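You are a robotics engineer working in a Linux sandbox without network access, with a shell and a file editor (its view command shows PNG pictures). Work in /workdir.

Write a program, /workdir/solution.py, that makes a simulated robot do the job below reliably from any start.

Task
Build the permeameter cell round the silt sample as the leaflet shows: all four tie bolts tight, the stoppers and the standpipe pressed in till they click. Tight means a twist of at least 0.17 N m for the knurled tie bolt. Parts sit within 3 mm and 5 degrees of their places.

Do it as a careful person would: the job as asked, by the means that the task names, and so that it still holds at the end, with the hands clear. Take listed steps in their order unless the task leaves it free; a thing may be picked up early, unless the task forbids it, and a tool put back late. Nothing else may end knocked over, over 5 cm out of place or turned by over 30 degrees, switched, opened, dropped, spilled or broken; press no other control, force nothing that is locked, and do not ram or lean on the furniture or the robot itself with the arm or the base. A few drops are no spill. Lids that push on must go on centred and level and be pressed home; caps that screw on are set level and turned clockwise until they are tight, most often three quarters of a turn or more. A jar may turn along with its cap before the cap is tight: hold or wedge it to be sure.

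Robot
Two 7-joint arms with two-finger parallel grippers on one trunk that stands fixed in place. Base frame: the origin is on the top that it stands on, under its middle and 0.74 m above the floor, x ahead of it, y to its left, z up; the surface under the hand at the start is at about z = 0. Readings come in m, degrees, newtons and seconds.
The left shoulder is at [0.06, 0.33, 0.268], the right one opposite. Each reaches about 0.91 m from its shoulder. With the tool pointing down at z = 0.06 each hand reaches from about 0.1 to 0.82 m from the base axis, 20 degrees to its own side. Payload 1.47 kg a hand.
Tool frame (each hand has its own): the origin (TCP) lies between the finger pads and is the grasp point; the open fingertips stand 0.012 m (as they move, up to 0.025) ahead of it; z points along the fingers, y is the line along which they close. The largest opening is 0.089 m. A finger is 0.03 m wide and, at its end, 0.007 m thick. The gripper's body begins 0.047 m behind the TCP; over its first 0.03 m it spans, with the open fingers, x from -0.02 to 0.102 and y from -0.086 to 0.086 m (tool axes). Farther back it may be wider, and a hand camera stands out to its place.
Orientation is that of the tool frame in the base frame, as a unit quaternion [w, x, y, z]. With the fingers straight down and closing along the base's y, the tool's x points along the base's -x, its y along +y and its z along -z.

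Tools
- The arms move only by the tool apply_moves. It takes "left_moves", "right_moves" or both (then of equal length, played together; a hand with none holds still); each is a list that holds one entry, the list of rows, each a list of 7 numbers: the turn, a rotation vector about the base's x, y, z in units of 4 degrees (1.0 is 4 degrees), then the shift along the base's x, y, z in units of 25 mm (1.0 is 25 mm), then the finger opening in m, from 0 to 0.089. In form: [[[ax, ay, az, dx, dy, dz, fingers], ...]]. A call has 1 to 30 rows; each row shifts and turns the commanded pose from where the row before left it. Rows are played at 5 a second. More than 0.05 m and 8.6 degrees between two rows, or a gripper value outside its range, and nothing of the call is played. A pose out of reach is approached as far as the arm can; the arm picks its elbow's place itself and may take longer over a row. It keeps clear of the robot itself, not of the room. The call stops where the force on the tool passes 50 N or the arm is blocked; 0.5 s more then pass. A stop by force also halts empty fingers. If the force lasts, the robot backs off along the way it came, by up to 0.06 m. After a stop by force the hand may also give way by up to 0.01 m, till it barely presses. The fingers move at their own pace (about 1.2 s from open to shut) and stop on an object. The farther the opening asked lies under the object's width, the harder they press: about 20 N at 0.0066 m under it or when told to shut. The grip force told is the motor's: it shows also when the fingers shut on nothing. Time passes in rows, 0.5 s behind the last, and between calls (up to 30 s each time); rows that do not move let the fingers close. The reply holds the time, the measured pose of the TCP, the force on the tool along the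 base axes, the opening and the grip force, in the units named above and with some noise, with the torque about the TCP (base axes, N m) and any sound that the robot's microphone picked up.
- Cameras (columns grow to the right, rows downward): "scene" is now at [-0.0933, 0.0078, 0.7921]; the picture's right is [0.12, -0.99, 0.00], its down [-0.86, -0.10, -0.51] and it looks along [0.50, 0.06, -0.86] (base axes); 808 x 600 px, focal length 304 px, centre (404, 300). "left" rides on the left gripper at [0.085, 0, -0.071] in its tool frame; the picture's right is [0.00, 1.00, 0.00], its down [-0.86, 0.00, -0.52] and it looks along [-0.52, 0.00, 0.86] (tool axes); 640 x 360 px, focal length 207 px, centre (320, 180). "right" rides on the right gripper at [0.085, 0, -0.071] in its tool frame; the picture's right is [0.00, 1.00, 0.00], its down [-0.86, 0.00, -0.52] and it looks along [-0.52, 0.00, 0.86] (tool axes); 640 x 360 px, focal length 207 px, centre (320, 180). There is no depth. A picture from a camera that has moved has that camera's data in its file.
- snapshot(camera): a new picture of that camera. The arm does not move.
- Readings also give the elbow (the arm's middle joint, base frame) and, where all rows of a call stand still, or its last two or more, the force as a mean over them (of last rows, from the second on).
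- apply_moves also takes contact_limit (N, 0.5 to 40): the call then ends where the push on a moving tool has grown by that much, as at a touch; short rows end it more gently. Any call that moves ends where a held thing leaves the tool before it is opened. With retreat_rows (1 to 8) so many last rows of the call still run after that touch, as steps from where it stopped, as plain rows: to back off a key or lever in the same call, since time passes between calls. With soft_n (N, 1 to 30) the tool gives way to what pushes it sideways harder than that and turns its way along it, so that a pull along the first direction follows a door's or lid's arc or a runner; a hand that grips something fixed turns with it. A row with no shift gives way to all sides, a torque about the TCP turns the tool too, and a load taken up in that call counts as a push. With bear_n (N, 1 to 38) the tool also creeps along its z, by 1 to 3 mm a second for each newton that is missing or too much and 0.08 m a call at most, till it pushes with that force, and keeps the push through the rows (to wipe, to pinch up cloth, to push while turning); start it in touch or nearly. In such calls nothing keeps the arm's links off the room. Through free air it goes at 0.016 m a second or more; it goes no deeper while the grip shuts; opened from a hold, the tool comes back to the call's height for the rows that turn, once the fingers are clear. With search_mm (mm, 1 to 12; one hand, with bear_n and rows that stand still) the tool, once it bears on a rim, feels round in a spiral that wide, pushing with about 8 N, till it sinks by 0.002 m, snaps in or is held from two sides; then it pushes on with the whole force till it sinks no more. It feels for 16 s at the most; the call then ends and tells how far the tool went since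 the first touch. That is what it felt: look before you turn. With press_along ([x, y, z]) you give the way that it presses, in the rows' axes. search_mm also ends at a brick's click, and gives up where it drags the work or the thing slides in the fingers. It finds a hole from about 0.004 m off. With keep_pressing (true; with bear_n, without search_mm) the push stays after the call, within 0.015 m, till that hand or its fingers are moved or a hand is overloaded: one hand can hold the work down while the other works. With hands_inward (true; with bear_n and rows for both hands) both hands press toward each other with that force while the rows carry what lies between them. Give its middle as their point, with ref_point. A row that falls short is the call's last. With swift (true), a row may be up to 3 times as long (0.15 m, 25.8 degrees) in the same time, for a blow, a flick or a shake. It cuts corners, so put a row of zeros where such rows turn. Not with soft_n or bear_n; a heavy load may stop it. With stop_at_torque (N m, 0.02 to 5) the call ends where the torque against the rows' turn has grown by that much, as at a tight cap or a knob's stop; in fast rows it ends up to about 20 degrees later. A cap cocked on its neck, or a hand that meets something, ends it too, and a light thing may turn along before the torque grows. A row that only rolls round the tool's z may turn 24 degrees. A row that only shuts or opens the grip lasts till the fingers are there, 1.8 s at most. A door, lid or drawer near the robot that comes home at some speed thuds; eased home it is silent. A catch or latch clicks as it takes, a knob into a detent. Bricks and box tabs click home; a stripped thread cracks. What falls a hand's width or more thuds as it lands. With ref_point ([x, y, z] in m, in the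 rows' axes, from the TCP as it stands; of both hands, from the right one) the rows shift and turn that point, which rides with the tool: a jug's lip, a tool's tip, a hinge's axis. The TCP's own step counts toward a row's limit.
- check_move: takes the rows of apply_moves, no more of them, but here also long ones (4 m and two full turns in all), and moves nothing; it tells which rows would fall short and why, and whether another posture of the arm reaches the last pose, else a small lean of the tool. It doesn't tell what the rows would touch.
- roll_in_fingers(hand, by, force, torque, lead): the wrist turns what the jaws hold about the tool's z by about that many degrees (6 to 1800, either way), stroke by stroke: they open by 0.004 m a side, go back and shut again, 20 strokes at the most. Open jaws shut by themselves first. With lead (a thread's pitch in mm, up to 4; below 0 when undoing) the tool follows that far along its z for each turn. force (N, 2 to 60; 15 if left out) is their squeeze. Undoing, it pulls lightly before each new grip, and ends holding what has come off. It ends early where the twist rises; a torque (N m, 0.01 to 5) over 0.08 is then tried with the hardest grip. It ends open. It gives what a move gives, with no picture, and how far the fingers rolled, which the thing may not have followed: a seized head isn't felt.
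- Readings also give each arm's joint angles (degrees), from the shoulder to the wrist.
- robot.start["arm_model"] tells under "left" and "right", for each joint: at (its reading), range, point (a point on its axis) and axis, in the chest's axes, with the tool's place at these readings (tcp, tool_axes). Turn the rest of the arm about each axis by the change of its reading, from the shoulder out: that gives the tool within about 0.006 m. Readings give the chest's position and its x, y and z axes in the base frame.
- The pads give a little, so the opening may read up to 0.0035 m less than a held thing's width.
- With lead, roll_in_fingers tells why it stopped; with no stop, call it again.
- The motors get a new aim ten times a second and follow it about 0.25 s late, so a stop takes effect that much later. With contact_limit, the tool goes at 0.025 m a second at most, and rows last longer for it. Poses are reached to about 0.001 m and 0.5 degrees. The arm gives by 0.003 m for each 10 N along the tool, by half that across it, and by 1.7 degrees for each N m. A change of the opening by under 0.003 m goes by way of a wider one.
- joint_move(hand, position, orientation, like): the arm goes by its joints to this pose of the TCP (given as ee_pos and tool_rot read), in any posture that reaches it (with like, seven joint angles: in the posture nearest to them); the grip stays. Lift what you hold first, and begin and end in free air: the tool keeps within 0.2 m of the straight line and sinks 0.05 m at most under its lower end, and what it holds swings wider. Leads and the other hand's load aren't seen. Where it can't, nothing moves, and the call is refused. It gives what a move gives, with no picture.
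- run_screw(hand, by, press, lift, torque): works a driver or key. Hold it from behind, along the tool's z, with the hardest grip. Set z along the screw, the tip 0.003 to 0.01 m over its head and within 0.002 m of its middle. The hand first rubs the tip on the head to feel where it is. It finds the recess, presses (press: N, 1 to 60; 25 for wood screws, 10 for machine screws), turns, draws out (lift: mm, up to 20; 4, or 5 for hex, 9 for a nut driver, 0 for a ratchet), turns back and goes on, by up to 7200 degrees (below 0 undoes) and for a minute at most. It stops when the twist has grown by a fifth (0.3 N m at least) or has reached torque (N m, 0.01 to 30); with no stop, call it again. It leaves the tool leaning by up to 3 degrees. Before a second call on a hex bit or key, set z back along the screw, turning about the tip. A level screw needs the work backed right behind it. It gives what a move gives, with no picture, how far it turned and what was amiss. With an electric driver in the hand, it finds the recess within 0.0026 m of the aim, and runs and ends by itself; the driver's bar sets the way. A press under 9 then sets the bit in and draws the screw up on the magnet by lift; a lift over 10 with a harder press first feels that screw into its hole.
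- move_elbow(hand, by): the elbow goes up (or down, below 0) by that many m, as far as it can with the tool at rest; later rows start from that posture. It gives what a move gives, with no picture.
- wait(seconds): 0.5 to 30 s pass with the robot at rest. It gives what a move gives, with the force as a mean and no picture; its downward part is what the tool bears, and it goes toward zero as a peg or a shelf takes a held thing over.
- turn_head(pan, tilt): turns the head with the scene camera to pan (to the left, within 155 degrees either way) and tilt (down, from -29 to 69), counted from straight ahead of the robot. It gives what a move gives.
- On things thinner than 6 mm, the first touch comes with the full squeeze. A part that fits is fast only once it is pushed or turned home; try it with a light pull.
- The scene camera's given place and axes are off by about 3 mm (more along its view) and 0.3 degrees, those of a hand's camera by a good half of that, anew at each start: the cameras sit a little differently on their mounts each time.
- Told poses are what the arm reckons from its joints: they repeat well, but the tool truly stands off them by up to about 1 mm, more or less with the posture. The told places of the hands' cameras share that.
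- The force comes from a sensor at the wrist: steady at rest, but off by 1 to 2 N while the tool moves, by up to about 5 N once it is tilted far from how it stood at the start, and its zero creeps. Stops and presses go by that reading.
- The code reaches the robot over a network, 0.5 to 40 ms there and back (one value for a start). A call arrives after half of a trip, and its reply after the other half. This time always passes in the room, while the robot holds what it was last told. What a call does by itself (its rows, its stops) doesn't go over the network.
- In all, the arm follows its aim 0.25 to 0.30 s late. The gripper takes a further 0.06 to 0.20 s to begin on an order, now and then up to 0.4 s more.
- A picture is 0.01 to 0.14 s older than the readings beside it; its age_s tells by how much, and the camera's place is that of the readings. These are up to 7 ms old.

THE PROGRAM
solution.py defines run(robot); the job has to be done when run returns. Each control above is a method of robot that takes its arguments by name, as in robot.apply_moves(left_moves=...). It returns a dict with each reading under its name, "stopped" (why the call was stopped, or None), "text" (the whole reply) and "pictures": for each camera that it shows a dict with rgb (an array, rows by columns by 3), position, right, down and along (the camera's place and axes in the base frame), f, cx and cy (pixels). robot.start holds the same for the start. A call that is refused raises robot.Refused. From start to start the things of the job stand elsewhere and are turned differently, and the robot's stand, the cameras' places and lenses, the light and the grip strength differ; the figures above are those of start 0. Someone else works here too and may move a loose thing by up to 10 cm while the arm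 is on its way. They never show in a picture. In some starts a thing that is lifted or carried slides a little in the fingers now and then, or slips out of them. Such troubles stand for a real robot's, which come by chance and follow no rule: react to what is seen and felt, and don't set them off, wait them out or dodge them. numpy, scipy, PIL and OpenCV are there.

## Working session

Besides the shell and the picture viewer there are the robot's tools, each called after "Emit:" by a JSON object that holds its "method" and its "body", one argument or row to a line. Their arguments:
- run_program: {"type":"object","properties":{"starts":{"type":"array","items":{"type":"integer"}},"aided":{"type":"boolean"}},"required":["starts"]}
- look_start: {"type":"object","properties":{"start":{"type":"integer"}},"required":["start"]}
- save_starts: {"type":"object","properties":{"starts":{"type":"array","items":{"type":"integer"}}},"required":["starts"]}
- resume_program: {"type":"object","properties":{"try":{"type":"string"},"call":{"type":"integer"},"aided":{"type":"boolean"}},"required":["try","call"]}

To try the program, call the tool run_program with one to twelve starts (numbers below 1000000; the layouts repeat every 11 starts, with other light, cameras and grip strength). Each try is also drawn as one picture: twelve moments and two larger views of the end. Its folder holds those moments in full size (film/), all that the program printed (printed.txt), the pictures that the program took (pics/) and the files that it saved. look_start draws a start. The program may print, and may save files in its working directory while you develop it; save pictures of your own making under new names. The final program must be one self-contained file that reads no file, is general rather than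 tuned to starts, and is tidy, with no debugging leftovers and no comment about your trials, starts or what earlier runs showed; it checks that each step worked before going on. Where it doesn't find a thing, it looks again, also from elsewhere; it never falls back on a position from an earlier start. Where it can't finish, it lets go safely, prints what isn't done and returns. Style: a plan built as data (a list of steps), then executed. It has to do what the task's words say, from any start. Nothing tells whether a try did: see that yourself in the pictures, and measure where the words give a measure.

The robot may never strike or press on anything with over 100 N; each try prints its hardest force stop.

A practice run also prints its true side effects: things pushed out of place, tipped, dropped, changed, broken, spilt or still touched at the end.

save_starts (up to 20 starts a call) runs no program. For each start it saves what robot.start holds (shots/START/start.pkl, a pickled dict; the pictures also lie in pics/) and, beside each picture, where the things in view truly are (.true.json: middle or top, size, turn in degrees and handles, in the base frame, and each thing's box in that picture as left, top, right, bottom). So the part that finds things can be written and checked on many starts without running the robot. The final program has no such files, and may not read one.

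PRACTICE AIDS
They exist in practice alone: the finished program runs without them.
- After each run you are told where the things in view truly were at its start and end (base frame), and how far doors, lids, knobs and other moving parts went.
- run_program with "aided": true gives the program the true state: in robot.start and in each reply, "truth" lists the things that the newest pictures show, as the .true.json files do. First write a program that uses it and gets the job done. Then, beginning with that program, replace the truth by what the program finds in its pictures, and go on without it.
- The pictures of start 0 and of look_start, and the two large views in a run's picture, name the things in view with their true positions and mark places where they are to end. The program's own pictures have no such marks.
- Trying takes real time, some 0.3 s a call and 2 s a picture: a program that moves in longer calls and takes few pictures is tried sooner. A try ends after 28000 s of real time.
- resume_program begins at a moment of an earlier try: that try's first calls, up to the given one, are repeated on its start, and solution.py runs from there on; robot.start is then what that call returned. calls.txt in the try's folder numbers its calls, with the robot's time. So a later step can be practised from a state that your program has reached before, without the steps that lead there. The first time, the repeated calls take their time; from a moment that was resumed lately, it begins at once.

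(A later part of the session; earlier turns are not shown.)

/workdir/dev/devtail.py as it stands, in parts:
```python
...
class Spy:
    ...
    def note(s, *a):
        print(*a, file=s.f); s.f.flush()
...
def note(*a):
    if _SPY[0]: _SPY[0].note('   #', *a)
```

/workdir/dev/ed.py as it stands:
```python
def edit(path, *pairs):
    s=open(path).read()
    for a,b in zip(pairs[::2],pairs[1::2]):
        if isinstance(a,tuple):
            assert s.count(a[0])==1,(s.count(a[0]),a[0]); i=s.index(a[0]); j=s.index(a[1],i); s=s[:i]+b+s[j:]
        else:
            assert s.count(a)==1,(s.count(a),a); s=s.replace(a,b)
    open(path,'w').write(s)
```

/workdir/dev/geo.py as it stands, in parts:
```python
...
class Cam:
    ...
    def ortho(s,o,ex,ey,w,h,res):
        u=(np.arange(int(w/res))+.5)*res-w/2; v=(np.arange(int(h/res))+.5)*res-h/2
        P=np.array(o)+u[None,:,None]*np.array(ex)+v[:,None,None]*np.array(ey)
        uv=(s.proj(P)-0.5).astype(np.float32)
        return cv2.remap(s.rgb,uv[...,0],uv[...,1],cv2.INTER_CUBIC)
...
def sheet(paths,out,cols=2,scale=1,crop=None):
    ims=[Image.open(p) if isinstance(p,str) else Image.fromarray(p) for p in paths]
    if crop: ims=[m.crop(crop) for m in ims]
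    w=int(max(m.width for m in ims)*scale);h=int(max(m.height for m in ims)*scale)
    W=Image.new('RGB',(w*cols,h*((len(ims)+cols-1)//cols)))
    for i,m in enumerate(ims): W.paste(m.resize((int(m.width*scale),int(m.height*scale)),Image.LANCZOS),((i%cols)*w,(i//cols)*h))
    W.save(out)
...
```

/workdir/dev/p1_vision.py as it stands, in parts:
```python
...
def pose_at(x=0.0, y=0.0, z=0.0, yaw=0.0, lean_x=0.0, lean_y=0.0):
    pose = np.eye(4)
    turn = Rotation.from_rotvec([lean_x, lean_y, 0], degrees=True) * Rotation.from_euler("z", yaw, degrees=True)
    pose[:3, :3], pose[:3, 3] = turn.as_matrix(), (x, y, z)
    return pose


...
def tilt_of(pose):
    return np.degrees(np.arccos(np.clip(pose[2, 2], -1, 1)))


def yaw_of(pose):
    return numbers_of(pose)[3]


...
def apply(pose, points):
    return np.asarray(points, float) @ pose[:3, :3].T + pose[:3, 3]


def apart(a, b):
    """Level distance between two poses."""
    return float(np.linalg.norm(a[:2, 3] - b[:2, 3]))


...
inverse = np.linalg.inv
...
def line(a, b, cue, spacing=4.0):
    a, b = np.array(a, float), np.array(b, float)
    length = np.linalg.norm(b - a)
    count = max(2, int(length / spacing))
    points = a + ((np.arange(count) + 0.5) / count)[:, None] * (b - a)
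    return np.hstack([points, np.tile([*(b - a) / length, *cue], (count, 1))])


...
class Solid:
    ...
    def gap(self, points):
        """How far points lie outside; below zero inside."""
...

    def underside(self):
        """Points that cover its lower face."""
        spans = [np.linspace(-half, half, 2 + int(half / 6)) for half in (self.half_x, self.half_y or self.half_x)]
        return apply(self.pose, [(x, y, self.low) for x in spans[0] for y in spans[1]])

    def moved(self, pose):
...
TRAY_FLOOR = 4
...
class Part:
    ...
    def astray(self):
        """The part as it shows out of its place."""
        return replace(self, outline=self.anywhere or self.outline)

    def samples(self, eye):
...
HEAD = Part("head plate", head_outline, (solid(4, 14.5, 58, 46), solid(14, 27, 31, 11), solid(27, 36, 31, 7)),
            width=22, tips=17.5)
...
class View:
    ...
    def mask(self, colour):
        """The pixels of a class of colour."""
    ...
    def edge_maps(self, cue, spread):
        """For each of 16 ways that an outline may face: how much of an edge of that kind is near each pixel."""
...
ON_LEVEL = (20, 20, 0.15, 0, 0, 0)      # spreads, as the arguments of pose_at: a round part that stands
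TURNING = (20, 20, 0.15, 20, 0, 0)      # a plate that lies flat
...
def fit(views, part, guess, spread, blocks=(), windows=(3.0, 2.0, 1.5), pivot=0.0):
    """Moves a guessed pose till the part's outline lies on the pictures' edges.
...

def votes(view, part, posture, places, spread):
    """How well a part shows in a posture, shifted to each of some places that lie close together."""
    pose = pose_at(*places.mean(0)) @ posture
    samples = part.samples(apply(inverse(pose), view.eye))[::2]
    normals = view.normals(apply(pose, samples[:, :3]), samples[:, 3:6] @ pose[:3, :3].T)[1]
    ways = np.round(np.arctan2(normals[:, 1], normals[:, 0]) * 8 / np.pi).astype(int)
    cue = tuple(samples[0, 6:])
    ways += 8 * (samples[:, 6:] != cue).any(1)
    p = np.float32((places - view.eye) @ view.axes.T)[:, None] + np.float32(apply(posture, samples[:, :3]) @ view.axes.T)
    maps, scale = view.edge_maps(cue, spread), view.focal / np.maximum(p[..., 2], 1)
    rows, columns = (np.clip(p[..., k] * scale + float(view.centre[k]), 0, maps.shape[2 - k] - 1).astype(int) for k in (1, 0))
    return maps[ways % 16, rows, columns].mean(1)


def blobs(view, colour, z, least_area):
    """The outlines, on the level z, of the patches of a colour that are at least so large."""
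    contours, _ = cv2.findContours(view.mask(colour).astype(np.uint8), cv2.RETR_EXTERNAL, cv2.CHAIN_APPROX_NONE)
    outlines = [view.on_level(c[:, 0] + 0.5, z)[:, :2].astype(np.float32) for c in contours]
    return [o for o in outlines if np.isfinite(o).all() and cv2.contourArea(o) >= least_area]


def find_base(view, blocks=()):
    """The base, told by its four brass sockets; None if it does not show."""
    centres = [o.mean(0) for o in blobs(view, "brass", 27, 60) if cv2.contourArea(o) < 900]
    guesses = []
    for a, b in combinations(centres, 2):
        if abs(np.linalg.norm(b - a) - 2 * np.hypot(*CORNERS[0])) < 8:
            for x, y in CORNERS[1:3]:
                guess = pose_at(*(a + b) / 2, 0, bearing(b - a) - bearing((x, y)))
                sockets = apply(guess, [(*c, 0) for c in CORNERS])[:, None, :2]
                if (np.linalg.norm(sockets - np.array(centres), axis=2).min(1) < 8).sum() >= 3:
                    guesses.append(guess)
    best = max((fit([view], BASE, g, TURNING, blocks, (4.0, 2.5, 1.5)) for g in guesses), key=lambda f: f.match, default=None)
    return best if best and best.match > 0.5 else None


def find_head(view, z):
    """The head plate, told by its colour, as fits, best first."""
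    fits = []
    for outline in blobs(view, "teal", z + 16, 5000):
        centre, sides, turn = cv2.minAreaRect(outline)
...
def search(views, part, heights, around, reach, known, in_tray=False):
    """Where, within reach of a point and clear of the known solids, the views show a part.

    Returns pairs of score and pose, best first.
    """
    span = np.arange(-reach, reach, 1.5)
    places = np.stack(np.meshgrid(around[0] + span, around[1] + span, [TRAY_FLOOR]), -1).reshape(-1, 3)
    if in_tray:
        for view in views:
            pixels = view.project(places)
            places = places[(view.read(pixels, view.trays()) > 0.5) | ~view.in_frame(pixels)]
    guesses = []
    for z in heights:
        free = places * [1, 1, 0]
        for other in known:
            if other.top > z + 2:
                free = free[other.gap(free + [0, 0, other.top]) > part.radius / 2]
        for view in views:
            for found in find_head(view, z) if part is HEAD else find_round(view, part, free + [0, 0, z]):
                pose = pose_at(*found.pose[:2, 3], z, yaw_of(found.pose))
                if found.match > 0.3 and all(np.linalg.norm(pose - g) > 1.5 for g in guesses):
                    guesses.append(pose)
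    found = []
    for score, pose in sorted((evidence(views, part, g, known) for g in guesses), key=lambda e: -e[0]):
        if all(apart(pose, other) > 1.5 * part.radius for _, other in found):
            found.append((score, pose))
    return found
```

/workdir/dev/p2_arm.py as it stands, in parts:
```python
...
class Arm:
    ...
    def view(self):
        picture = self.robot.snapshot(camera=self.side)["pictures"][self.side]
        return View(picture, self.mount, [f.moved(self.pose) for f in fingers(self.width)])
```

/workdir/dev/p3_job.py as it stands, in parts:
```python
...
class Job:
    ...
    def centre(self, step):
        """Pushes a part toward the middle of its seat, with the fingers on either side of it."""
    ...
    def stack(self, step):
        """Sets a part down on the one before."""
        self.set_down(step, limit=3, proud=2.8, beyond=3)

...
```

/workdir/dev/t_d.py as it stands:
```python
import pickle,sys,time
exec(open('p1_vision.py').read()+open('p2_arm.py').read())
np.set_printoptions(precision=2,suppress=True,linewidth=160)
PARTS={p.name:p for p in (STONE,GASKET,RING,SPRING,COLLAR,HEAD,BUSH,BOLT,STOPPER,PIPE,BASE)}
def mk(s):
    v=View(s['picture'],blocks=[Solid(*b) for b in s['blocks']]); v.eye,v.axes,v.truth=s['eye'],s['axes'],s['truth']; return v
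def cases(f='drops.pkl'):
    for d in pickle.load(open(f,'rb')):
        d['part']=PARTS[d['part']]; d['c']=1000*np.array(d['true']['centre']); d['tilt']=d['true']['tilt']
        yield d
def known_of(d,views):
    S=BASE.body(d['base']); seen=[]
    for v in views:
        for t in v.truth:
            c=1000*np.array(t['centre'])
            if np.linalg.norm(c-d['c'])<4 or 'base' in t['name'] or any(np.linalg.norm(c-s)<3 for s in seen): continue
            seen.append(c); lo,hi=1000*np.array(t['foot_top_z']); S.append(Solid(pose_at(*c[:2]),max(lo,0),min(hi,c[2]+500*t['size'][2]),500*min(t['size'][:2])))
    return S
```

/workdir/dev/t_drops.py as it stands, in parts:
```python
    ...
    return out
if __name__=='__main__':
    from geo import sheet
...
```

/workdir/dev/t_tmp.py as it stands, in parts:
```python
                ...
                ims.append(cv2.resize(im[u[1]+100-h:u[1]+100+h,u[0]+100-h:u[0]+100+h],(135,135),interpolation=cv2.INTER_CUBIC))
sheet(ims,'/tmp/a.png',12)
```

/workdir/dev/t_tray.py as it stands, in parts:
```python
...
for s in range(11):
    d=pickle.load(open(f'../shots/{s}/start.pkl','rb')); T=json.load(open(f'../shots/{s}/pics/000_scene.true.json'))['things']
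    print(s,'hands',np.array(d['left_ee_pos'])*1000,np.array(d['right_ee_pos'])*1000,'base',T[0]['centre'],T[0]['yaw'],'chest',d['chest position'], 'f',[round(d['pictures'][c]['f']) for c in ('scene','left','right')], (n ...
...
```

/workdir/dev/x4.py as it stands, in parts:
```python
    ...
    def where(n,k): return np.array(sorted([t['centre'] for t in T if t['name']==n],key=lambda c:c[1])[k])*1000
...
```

```bash
cd /workdir/dev; python3 - <<'E'
from ed import edit
edit('p1_vision.py',
'''        return replace(self, outline=self.anywhere or self.outline)
''','''        return replace(self, outline=self.anywhere, colour=None) if self.anywhere else self

    def middle(self, pose):
        return apply(pose, (0, 0, self.height / 2))

    def resting(self, tilt, toward):
        """Its pose when it leans so far toward a bearing, with its middle over the origin and its foot on that level."""
        height = self.radius * np.sin(np.radians(tilt)) + self.height / 2 * np.cos(np.radians(tilt))
        return pose_at(z=height, yaw=toward) @ pose_at(lean_y=tilt) @ pose_at(z=-self.height / 2)
''',
('def votes(view','def blobs(view'),
'''def votes(view, part, posture, places, spread):
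    """How well a part shows in a posture, shifted to each of some places that lie close together."""
    pose, origins = pose_at(*places.mean(0)) @ posture, np.float32((places - view.eye) @ view.axes.T)

    def pixels_of(points):
        p = origins[:, None] + np.float32(apply(posture, points) @ view.axes.T)
        scale = float(view.focal) / np.maximum(p[..., 2], 1)
        return [np.clip(p[..., k] * scale + float(view.centre[k]), 0, view.image.shape[1 - k] - 1).astype(int) for k in (1, 0)]

    samples = part.samples(apply(inverse(pose), view.eye))[::2]
    normals, cue = view.normals(apply(pose, samples[:, :3]), samples[:, 3:6] @ pose[:3, :3].T)[1], samples[0, 6:]
    ways = np.round(np.arctan2(normals[:, 1], normals[:, 0]) * 8 / np.pi).astype(int) + 8 * (samples[:, 6:] != cue).any(1)
    score = view.edge_maps(tuple(cue), spread)[ways % 16, *pixels_of(samples[:, :3])].mean(1)
    return score * (0.4 + 0.6 * view.mask(part.colour)[*pixels_of(part.face)].mean(1)) if part.colour else score


def find_astray(views, part, places, known, most=8):
    """Where, and in what posture, a round part rests on one of some places: pairs of score and pose, best first."""
    part, tiles = part.astray, places[:, :2] // 90 @ [1, 1000]
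    postures = [part.resting(tilt, toward) for tilt, step in ((0, 360), (15, 60), (30, 36), (45, 30), (68, 30), (90, 15))
                for toward in range(0, 180 if tilt == 90 and part.reversible else 360, step)]
    scores = np.zeros((len(postures), len(places)))
    for tile in np.unique(tiles):
        scores[:, tiles == tile] = [sum(votes(v, part, p, places[tiles == tile], 3) for v in views) for p in postures]
    middles = places + np.array([part.middle(p) for p in postures])[:, None]
    axes, found = np.array(postures)[:, :3, 2], []
    for _ in range(most if len(places) else 0):
        best = np.unravel_index(scores.argmax(), scores.shape)
        scores *= np.where(np.linalg.norm(middles - middles[best], axis=2) > 12, 1, 0.93 * (abs(axes @ axes[best[0]]) < 0.9)[:, None])
        guess = pose_at(*places[best[1]]) @ postures[best[0]]
        pose = fit(views, part, guess, (4, 4, 4, 0, 12, 12), known, (3.0, 2.5, 2.0, 1.5), part.height / 2).pose
        found.append((clearness(views, part, pose), pose))
    return sorted(found, key=lambda hit: -hit[0])


def clearness(views, part, pose):
    return np.mean([votes(view, part.astray, pose, np.zeros((1, 3)), 1) for view in views])


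def grid(around, reach, heights, step):
    span = np.arange(-reach, reach + step / 2, step)
    return np.stack(np.meshgrid(around[0] + span, around[1] + span, list(heights)), -1).reshape(-1, 3)


''',
'''    span = np.arange(-reach, reach, 1.5)
    places = np.stack(np.meshgrid(around[0] + span, around[1] + span, [TRAY_FLOOR]), -1).reshape(-1, 3)
''','''    places = grid(around, reach, [TRAY_FLOOR], 1.5)
''')
E
cat > t_tum.py <<'E'
from t_d import *
def free(pl,known,part):
    pl=pl[pl[:,0]>290]
    for s in known: pl=pl[s.gap(pl+[0,0,min(part.height/2,8)])>(2 if s.half_y else 4)]
    return pl
T=lambda p:min(tilt_of(p),180-tilt_of(p))
def rep(H,d):
    part=d['part']; e=[np.linalg.norm(part.middle(p)-d['c']) for _,p in H]; r=[k for k,x in enumerate(e) if x<10]; w=[k for k,x in enumerate(e) if x>=20]
    return (f"rank {r[0]} s {H[r[0]][0]:.2f} err {e[r[0]]:.1f} tilt {T(H[r[0]][1]):2.0f}" if r else 'MISSED')+(f" false {H[w[0]][0]:.2f} {part.middle(H[w[0]][1]).round()}" if w else '')
if __name__=='__main__':
  for d in cases():
    part=d['part']
    if len(sys.argv)>1 and not any(a in part.name for a in sys.argv[1:]): continue
    V=[mk(s) for s in d['far']]; K=known_of(d,V); t0=time.time()
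    b=grid(d['base'][:3,3],75,[22],3); pl=np.vstack([free(grid(d['mid'],171,{2,max(2,part.stored_at-2)},3),K,part),b[K[0].gap(b-[0,0,5])<0]])
    H=find_astray(V,part,pl,K); t1=time.time()-t0; s=rep(H,d)
    if d['near']:
        V=[mk(s) for s in d['near']]; c=d['c']+[3,-2,2]; t0=time.time()
        H=find_astray(V,part,grid(c,9,np.arange(max(0,c[2]-part.height/2-24),c[2]-part.height/2+8,3),3),K,6); s+=' || '+rep(H,d)+f' {time.time()-t0:.1f}s'
    print(d['run'][-2:],part.name[-6:],d['c'],min(d['tilt'],180-d['tilt']),'|',s,f'{t1:.0f}s',flush=True)
E
python3 t_tum.py stone gasket > /tmp/o1 2>&1 & python3 t_tum.py ring collar > /tmp/o2 2>&1; wait; cat /tmp/o1 /tmp/o2
```

```text
30  stone [ 587. -299.   11.] 0 | rank 0 s 0.83 err 2.6 tilt  3 || rank 0 s 0.83 err 1.3 tilt  7 2.1s 7s
30 gasket [ 500. -319.   18.] 23 | MISSED false 0.47 [444. -86.  34.] || rank 0 s 0.53 err 2.1 tilt 23 2.4s 13s
30  stone [ 551. -317.   17.] 19 | rank 0 s 0.65 err 0.1 tilt 14 || rank 0 s 0.65 err 1.2 tilt 12 1.9s 7s
33 gasket [ 540. -249.   11.] 9 | rank 0 s 0.53 err 1.1 tilt  6 false 0.43 [473. -89.  27.] || rank 0 s 0.61 err 1.7 tilt  8 false 0.25 [ 553. -245.   28.] 2.4s 13s
35  stone [ 562. -218.   13.] 19 | rank 0 s 0.75 err 1.1 tilt 19 || rank 0 s 0.74 err 1.0 tilt 20 2.1s 7s
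35 gasket [ 528. -300.   13.] 14 | rank 0 s 0.73 err 1.5 tilt 13 || rank 0 s 0.60 err 1.1 tilt 13 2.5s 13s
35  stone [ 572. -355.   11.] 0 | rank 0 s 0.83 err 1.5 tilt 35 false 0.44 [ 583. -342.   26.] || rank 0 s 0.85 err 1.4 tilt  1 2.1s 7s
36  stone [ 563. -100.   14.] 11 | rank 0 s 0.75 err 1.7 tilt  8 || rank 0 s 0.79 err 1.3 tilt 10 2.1s 7s
36 gasket [472.  18.  28.] 31 | rank 0 s 0.88 err 1.5 tilt 31 false 0.47 [493.  19.  54.] || rank 0 s 0.90 err 1.2 tilt 31 2.5s 13s
36  stone [417. -19.   7.] 0 | rank 0 s 0.66 err 1.9 tilt  4 || rank 0 s 0.62 err 0.5 tilt  3 false 0.30 [431. -22.  28.] 2.0s 7s
38 gasket [495.  35.  13.] 13 | rank 0 s 0.84 err 1.5 tilt 13 false 0.52 [495. 114.  32.] || rank 0 s 0.74 err 1.7 tilt 12 2.7s 14s
38  stone [495. 115.  34.] 18 | rank 0 s 0.57 err 1.0 tilt 22 || rank 0 s 0.58 err 1.5 tilt 13 2.8s 9s
39  stone [530. -15.  19.] 41 | rank 0 s 0.74 err 2.1 tilt  4 || rank 0 s 0.74 err 1.7 tilt 40 2.5s 8s
39 gasket [513. -96.  13.] 22 | rank 0 s 0.90 err 0.7 tilt 22 || rank 0 s 0.86 err 1.2 tilt 21 false 0.30 [526. -91.  31.] 3.0s 17s
39  stone [ 552. -146.   11.] 0 | rank 0 s 0.87 err 0.5 tilt  1 || rank 0 s 0.85 err 1.6 tilt  1 2.4s 9s
40  stone [ 497. -146.    7.] 0 | rank 0 s 0.68 err 1.1 tilt  5 || rank 0 s 0.68 err 1.1 tilt  2 false 0.25 [ 498. -159.   26.] 2.4s 9s
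40 gasket [ 525. -133.   11.] 17 | rank 0 s 0.76 err 1.0 tilt 18 false 0.46 [421. -39.  36.] || rank 0 s 0.94 err 1.5 tilt 16 2.9s 16s
40  stone [ 540. -295.   11.] 0 | rank 0 s 0.78 err 3.3 tilt 12 || rank 0 s 0.83 err 0.7 tilt  3 2.3s 9s
42  stone [ 468. -104.   19.] 42 | rank 0 s 0.67 err 1.2 tilt 42 || rank 0 s 0.65 err 1.7 tilt 41 2.2s 9s
42 gasket [ 480. -113.   20.] 40 | MISSED false 0.33 [ 496. -106.   33.] || rank 0 s 0.90 err 1.2 tilt 39 2.8s 16s
42  stone [ 506. -223.   16.] 15 | rank 0 s 0.82 err 0.5 tilt 13 || rank 0 s 0.81 err 1.2 tilt 13 2.4s 9s
30 e ring [ 435. -249.   37.] 11 | rank 0 s 0.66 err 3.1 tilt 15 false 0.49 [ 282. -147.   37.] || rank 0 s 0.70 err 1.9 tilt 12 2.4s 7s
30 spring [ 440. -302.   21.] 90 | rank 0 s 0.66 err 1.2 tilt 85 false 0.39 [284. -71.  21.] || rank 0 s 0.58 err 1.6 tilt 90 1.9s 5s
30 collar [ 331. -184.   22.] 0 | rank 0 s 0.49 err 1.5 tilt  1 false 0.40 [339. -79.  34.] || rank 0 s 0.55 err 1.7 tilt  0 false 0.29 [ 326. -195.   46.] 2.0s 7s
33 e ring [ 448. -295.   32.] 0 | rank 0 s 0.73 err 1.5 tilt  1 false 0.49 [ 430. -305.   34.] || rank 0 s 0.70 err 1.3 tilt  0 2.4s 8s
33 spring [ 429. -251.   21.] 90 | rank 0 s 0.67 err 1.9 tilt 82 false 0.41 [ 478. -157.   43.] || rank 0 s 0.59 err 1.8 tilt 89 1.8s 5s
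33 collar [ 394. -259.   32.] 90 | rank 0 s 0.80 err 0.5 tilt 90 false 0.40 [ 357. -265.   32.] || rank 0 s 0.74 err 0.9 tilt 90 false 0.29 [ 400. -252.   50.] 2.2s 6s
35 e ring [ 467. -175.   27.] 90 | rank 0 s 0.66 err 1.0 tilt 90 false 0.42 [ 499. -190.   34.] || rank 0 s 0.70 err 0.5 tilt 90 2.4s 8s
35 spring [ 435. -358.   21.] 0 | rank 0 s 0.82 err 1.7 tilt  3 false 0.38 [ 429. -203.   12.] || rank 0 s 0.83 err 0.7 tilt  2 2.0s 6s
35 collar [ 473. -114.   43.] 0 | rank 0 s 0.56 err 1.6 tilt  1 false 0.39 [ 526. -206.   36.] || rank 0 s 0.53 err 1.2 tilt  0 2.1s 7s
36 e ring [ 474. -121.   31.] 90 | rank 0 s 0.61 err 2.5 tilt 87 false 0.38 [ 295. -105.   34.] || rank 0 s 0.70 err 0.7 tilt 89 2.3s 9s
36 spring [616. -32.  17.] 0 | MISSED false 0.44 [285. -26.  23.] || rank 0 s 0.74 err 0.8 tilt  0 1.9s 5s
36 collar [461.  70.  47.] 0 | rank 0 s 0.71 err 1.5 tilt  0 false 0.40 [443. -44.  30.] || rank 0 s 0.61 err 0.7 tilt  0 2.3s 7s
38 e ring [445.  61.  34.] 16 | rank 0 s 0.65 err 1.2 tilt 15 false 0.27 [490. 143.  47.] || rank 0 s 0.68 err 1.1 tilt 15 false 0.32 [457.  61.  50.] 2.3s 9s
38 spring [466. 178.  40.] 81 | rank 0 s 0.74 err 1.1 tilt 84 false 0.46 [496. 110.  36.] || rank 0 s 0.74 err 1.4 tilt 84 false 0.49 [460. 171.  19.] 2.3s 5s
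38 collar [365. -37.  26.] 0 | rank 0 s 0.74 err 0.8 tilt  0 false 0.42 [287. -36.  36.] || rank 0 s 0.80 err 1.0 tilt  0 false 0.32 [375. -28.  48.] 2.5s 8s
39 e ring [331.  -1.  27.] 90 | rank 0 s 0.57 err 1.6 tilt 89 false 0.47 [317.   3.  43.] || rank 0 s 0.68 err 0.6 tilt 90 2.5s 11s
39 spring [ 457. -139.   21.] 0 | rank 0 s 0.82 err 1.8 tilt  3 false 0.50 [284. -41.  19.] || rank 0 s 0.82 err 0.6 tilt  2 2.1s 7s
39 collar [ 391. -148.   26.] 0 | rank 0 s 0.79 err 0.5 tilt  0 false 0.50 [ 289. -131.   29.] || rank 0 s 0.80 err 0.6 tilt  0 3.6s 8s
40 e ring [ 427. -189.   36.] 23 | rank 0 s 0.65 err 5.9 tilt 16 false 0.42 [ 403. -180.   37.] || rank 0 s 0.70 err 1.2 tilt 23 2.7s 10s
40 collar [ 328. -198.   40.] 89 | rank 0 s 0.51 err 1.9 tilt 88 false 0.50 [ 287. -226.   38.] 8s
42 e ring [ 419. -184.   35.] 18 | rank 0 s 0.60 err 4.8 tilt 16 false 0.36 [ 400. -176.   39.] || rank 0 s 0.69 err 1.2 tilt 18 2.7s 10s
42 spring [ 423. -253.   21.] 0 | rank 0 s 0.71 err 3.2 tilt 15 false 0.32 [447. -98.  36.] || rank 0 s 0.70 err 0.9 tilt  1 2.4s 6s
42 collar [ 328. -136.   28.] 90 | rank 3 s 0.38 err 0.9 tilt 87 false 0.41 [328. -43.  36.] 8s
```

```bash
cd /workdir/dev; python3 - <<'E'
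from geo import *
ims=[]
for s in range(11):
    c=Cam(f'../shots/{s}/pics/000_scene'); im=np.ascontiguousarray(c.ortho([0.42,0,0.0],[0,-1,0],[-1,0,0],1.1,0.56,0.0022))
    for x in (0.3,0.25,0.65): 
        r=int(im.shape[0]/2-(x-0.42)/0.0022); cv2.line(im,(0,r),(600,r),(255,0,0) if x==0.3 else (0,200,0),1)
    cv2.putText(im,str(s),(5,15),0,0.6,(255,0,0),2); ims.append(im)
sheet(ims,'/tmp/a.png',3)
E
```

```text
(no output)
```

View /tmp/a.png

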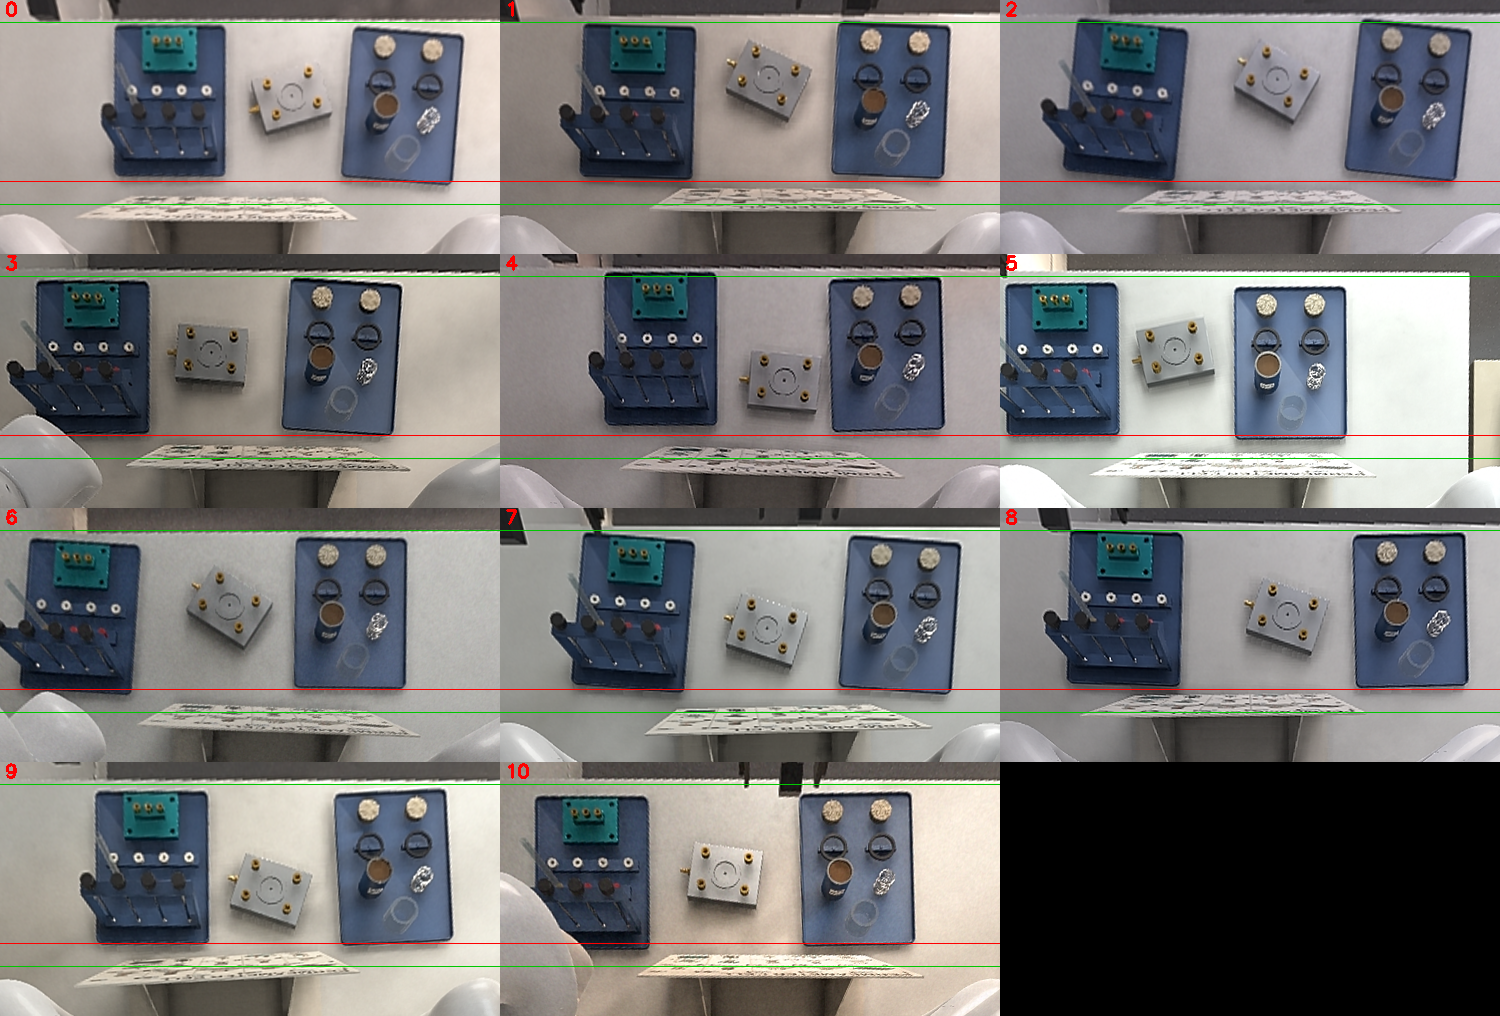

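```bash
cd /workdir/dev; python3 - <<'E'
from ed import edit
edit('p1_vision.py',
'''def apart(a, b):''','''def upward(pose, height):
    """The pose of a part that is the same upside down, told so that its axis does not point down."""
    return pose if pose[2, 2] >= 0 else pose @ pose_at(z=height, lean_x=180)


def apart(a, b):''',
'''    def underside(self):
        """Points that cover its lower face."""
        spans = [np.linspace(-half, half, 2 + int(half / 6)) for half in (self.half_x, self.half_y or self.half_x)]
        return apply(self.pose, [(x, y, self.low) for x in spans[0] for y in spans[1]])
''','''    def faces(self):
        """Points that cover its two ends."""
        spans = [np.linspace(-half, half, 2 + int(half / 6)) for half in (self.half_x, self.half_y or self.half_x)]
        return apply(self.pose, [(x, y, z) for x in spans[0] for y in spans[1] for z in (self.low, self.high)])
''',
('def find_astray(','def grid('),
'''def likely_postures(views, part, places, most=10):
    """The poses, resting on one of some places, that a round part most looks to be in."""
    tiles = places[:, :2] // 90 @ [1, 1000]
    postures = [part.resting(tilt, toward) for tilt, step in ((0, 360), (15, 60), (30, 36), (45, 30), (68, 30), (90, 15))
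                for toward in range(0, 180 if tilt == 90 and part.reversible else 360, step)]
    scores = np.zeros((len(postures), len(places)))
    for tile in np.unique(tiles):
        scores[:, tiles == tile] = [sum(votes(v, part, p, places[tiles == tile], 3) for v in views) for p in postures]
    middles, axes = places + np.array([part.middle(p) for p in postures])[:, None], np.array(postures)[:, :3, 2]
    for _ in range(most if len(places) else 0):
        best = np.unravel_index(scores.argmax(), scores.shape)
        near, alike = np.linalg.norm(middles - middles[best], axis=2) < 12, abs(axes @ axes[best[0]]) > 0.9
        scores *= np.where(near, 0.93 * ~alike[:, None], 1)
        yield pose_at(*places[best[1]]) @ postures[best[0]]


def clearness(views, part, pose):
    return np.mean([votes(view, part, pose, np.zeros((1, 3)), 1) for view in views])


def find_astray(views, part, places, known):
    """Where a part is, whether it stands, leans or lies: pairs of score and pose, best first."""
    if part is HEAD:
        poses = [fit(views, part, found.pose, (8, 8, 8, 5, 12, 12), known, (8.0, 6.0, 4.0, 3.0, 2.0, 1.5), 10).pose
                 for view in views for z in (TRAY_FLOOR, 25) for found in find_head(view, z)]
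    else:
        poses = [fit(views, part.astray, guess, (4, 4, 4, 0, 12, 12), known, (3.0, 2.5, 2.0, 1.5), part.height / 2).pose
                 for guess in likely_postures(views, part.astray, places)]
    hits = [(clearness(views, part.astray, pose), upward(pose, part.height) if part.reversible else pose) for pose in poses]
    return sorted(hits, key=lambda hit: -hit[0])


def levelled(views, part, pose, known):
    """The pose in which a part stands on the bench or in its tray, where that fits about as well as the given one."""
    top = apply(pose, (0, 0, part.height))
    level = min((0, TRAY_FLOOR, part.stored_at), key=lambda z: abs(z + part.height - top[2]) - 0.7 * (z == part.stored_at))
    spread = TURNING if part is HEAD else ON_LEVEL
    found = fit(views, part.astray, pose_at(*top[:2], level, yaw_of(pose)), spread, known).pose
    standing = pose_at(*found[:2, 3], level, yaw_of(found))
    scores = [clearness(views, part.astray, p) for p in (standing, pose)]
    note("levelled", scores, level, top, tilt_of(pose))
    return standing if scores[0] > scores[1] - 0.05 else pose


''')
E
sed -i 's/^def cases/def note(*a): LAST[:]=a\nLAST=[]\ndef cases/' t_d.py
cat > t_tmp.py <<'E'
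from t_tum import *
for d in cases():
    part=d['part']
    if not d['near'] or not any(a in part.name for a in sys.argv[1:]): continue
    V=[mk(s) for s in d['near']]; K=known_of(d,V); c=d['c']+[3,-2,2]
    H=find_astray(V,part,grid(c,9,np.arange(max(0,c[2]-part.height/2-24),c[2]-part.height/2+8,3),3),K)
    p=levelled(V,part,H[0][1],K)
    print(d['run'][-2:],part.name[-6:],d['c'],min(d['tilt'],180-d['tilt']),'|',np.round(LAST[1],2),LAST[2],round(LAST[4]),'FLAT' if p is not H[0][1] else '',(part.middle(p)-d['c']).round(1),flush=True)
E
python3 t_tmp.py stone gasket > /tmp/o1 2>&1 & python3 t_tmp.py ring collar > /tmp/o2 2>&1; wait; cat /tmp/o1 /tmp/o2 | sort -k2,2
```

```text
30  stone [ 551. -317.   17.] 19 | [0.55 0.66] 4 12  [-0.7  0.8 -1.2]
30  stone [ 587. -299.   11.] 0 | [0.82 0.83] 4 7 FLAT [ 0.2  0.9 -0.5]
35  stone [ 562. -218.   13.] 19 | [0.67 0.74] 4 20  [ 0.3  0.4 -0.8]
35  stone [ 572. -355.   11.] 0 | [0.85 0.85] 4 1 FLAT [ 0.6  0.4 -0.5]
36  stone [ 563. -100.   14.] 11 | [0.72 0.79] 4 10  [ 1.1 -0.6 -0.1]
36  stone [417. -19.   7.] 0 | [0.62 0.62] 0 3 FLAT [ 0.3  0.1 -0.5]
38  stone [495. 115.  34.] 18 | [0.17 0.58] 4 13  [ 0.2 -0.2 -1.5]
39  stone [ 552. -146.   11.] 0 | [0.85 0.85] 4 1 FLAT [-0.  -0.2 -0.5]
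39  stone [530. -15.  19.] 41 | [0.48 0.74] 4 40  [ 0.   0.3 -1.7]
40  stone [ 497. -146.    7.] 0 | [0.68 0.68] 0 2 FLAT [ 0.1 -0.2 -0.5]
40  stone [ 540. -295.   11.] 0 | [0.83 0.83] 4 3 FLAT [-0.1 -0.3 -0.5]
42  stone [ 468. -104.   19.] 42 | [0.42 0.65] 4 41  [ 0.5 -0.3 -1.6]
42  stone [ 506. -223.   16.] 15 | [0.71 0.81] 4 13  [-0.1  0.4 -1.2]
30 collar [ 331. -184.   22.] 0 | [0.53 0.55] 0 0 FLAT [-1.4  0.3  0. ]
33 collar [ 394. -259.   32.] 90 | [0.17 0.74] 0 90  [-0.8  0.4  0.2]
35 collar [ 473. -114.   43.] 0 | [0.26 0.53] 4 0  [ 0.7  1.  -0.4]
36 collar [461.  70.  47.] 0 | [0.26 0.61] 4 0  [ 0.1 -0.  -0.7]
38 collar [365. -37.  26.] 0 | [0.79 0.8 ] 4 0 FLAT [-0.6 -0.2  0. ]
39 collar [ 391. -148.   26.] 0 | [0.79 0.8 ] 4 0 FLAT [0.  0.1 0. ]
30 e ring [ 435. -249.   37.] 11 | [0.54 0.7 ] 4 12  [-1.2  0.1 -1.5]
33 e ring [ 448. -295.   32.] 0 | [0.71 0.7 ] 4 0 FLAT [-0.6  1.1  0. ]
35 e ring [ 467. -175.   27.] 90 | [0.12 0.7 ] 0 90  [ 0.1  0.4 -0.3]
36 e ring [ 474. -121.   31.] 90 | [0.16 0.7 ] 0 89  [ 0.3 -0.6 -0.3]
38 e ring [445.  61.  34.] 16 | [0.51 0.68] 4 15  [ 0.  -1.  -0.3]
39 e ring [331.  -1.  27.] 90 | [0.16 0.68] 0 90  [-0.2  0.2 -0.5]
40 e ring [ 427. -189.   36.] 23 | [0.44 0.7 ] 4 23  [-0.9 -0.6 -0.5]
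42 e ring [ 419. -184.   35.] 18 | [0.47 0.69] 4 18  [ 0.2  0.3 -1.2]
30 gasket [ 500. -319.   18.] 23 | [0.36 0.53] 12 23  [-0.8  1.  -1.7]
33 gasket [ 540. -249.   11.] 9 | [0.41 0.61] 12 8  [-0.9  1.4 -0.6]
35 gasket [ 528. -300.   13.] 14 | [0.43 0.6 ] 12 13  [ 0.3  1.  -0.3]
36 gasket [472.  18.  28.] 31 | [0.55 0.9 ] 12 31  [-0.2 -0.9 -0.7]
38 gasket [495.  35.  13.] 13 | [0.53 0.74] 12 12  [-0.6 -0.6 -1.5]
39 gasket [513. -96.  13.] 22 | [0.47 0.86] 12 21  [-0.1  0.4 -1.1]
40 gasket [ 525. -133.   11.] 17 | [0.75 0.94] 4 16  [-0.6 -0.6 -1.2]
42 gasket [ 480. -113.   20.] 40 | [0.47 0.9 ] 12 39  [-0.3  0.3 -1.1]
30 spring [ 440. -302.   21.] 90 | [0.24 0.58] 0 90  [-1.   0.2 -1.2]
33 spring [ 429. -251.   21.] 90 | [0.27 0.59] 0 89  [-1.4  1.1  0.5]
35 spring [ 435. -358.   21.] 0 | [0.83 0.83] 4 2 FLAT [0.4 0.6 0. ]
36 spring [616. -32.  17.] 0 | [0.73 0.74] 0 0 FLAT [ 0.2 -0.7  0. ]
38 spring [466. 178.  40.] 81 | [0.26 0.74] 4 84  [-0.3 -1.2 -0.7]
39 spring [ 457. -139.   21.] 0 | [0.81 0.82] 4 2 FLAT [-0.6  0.   0. ]
42 spring [ 423. -253.   21.] 0 | [0.71 0.71] 4 2 FLAT [ 0.8 -0.5  0. ]
```

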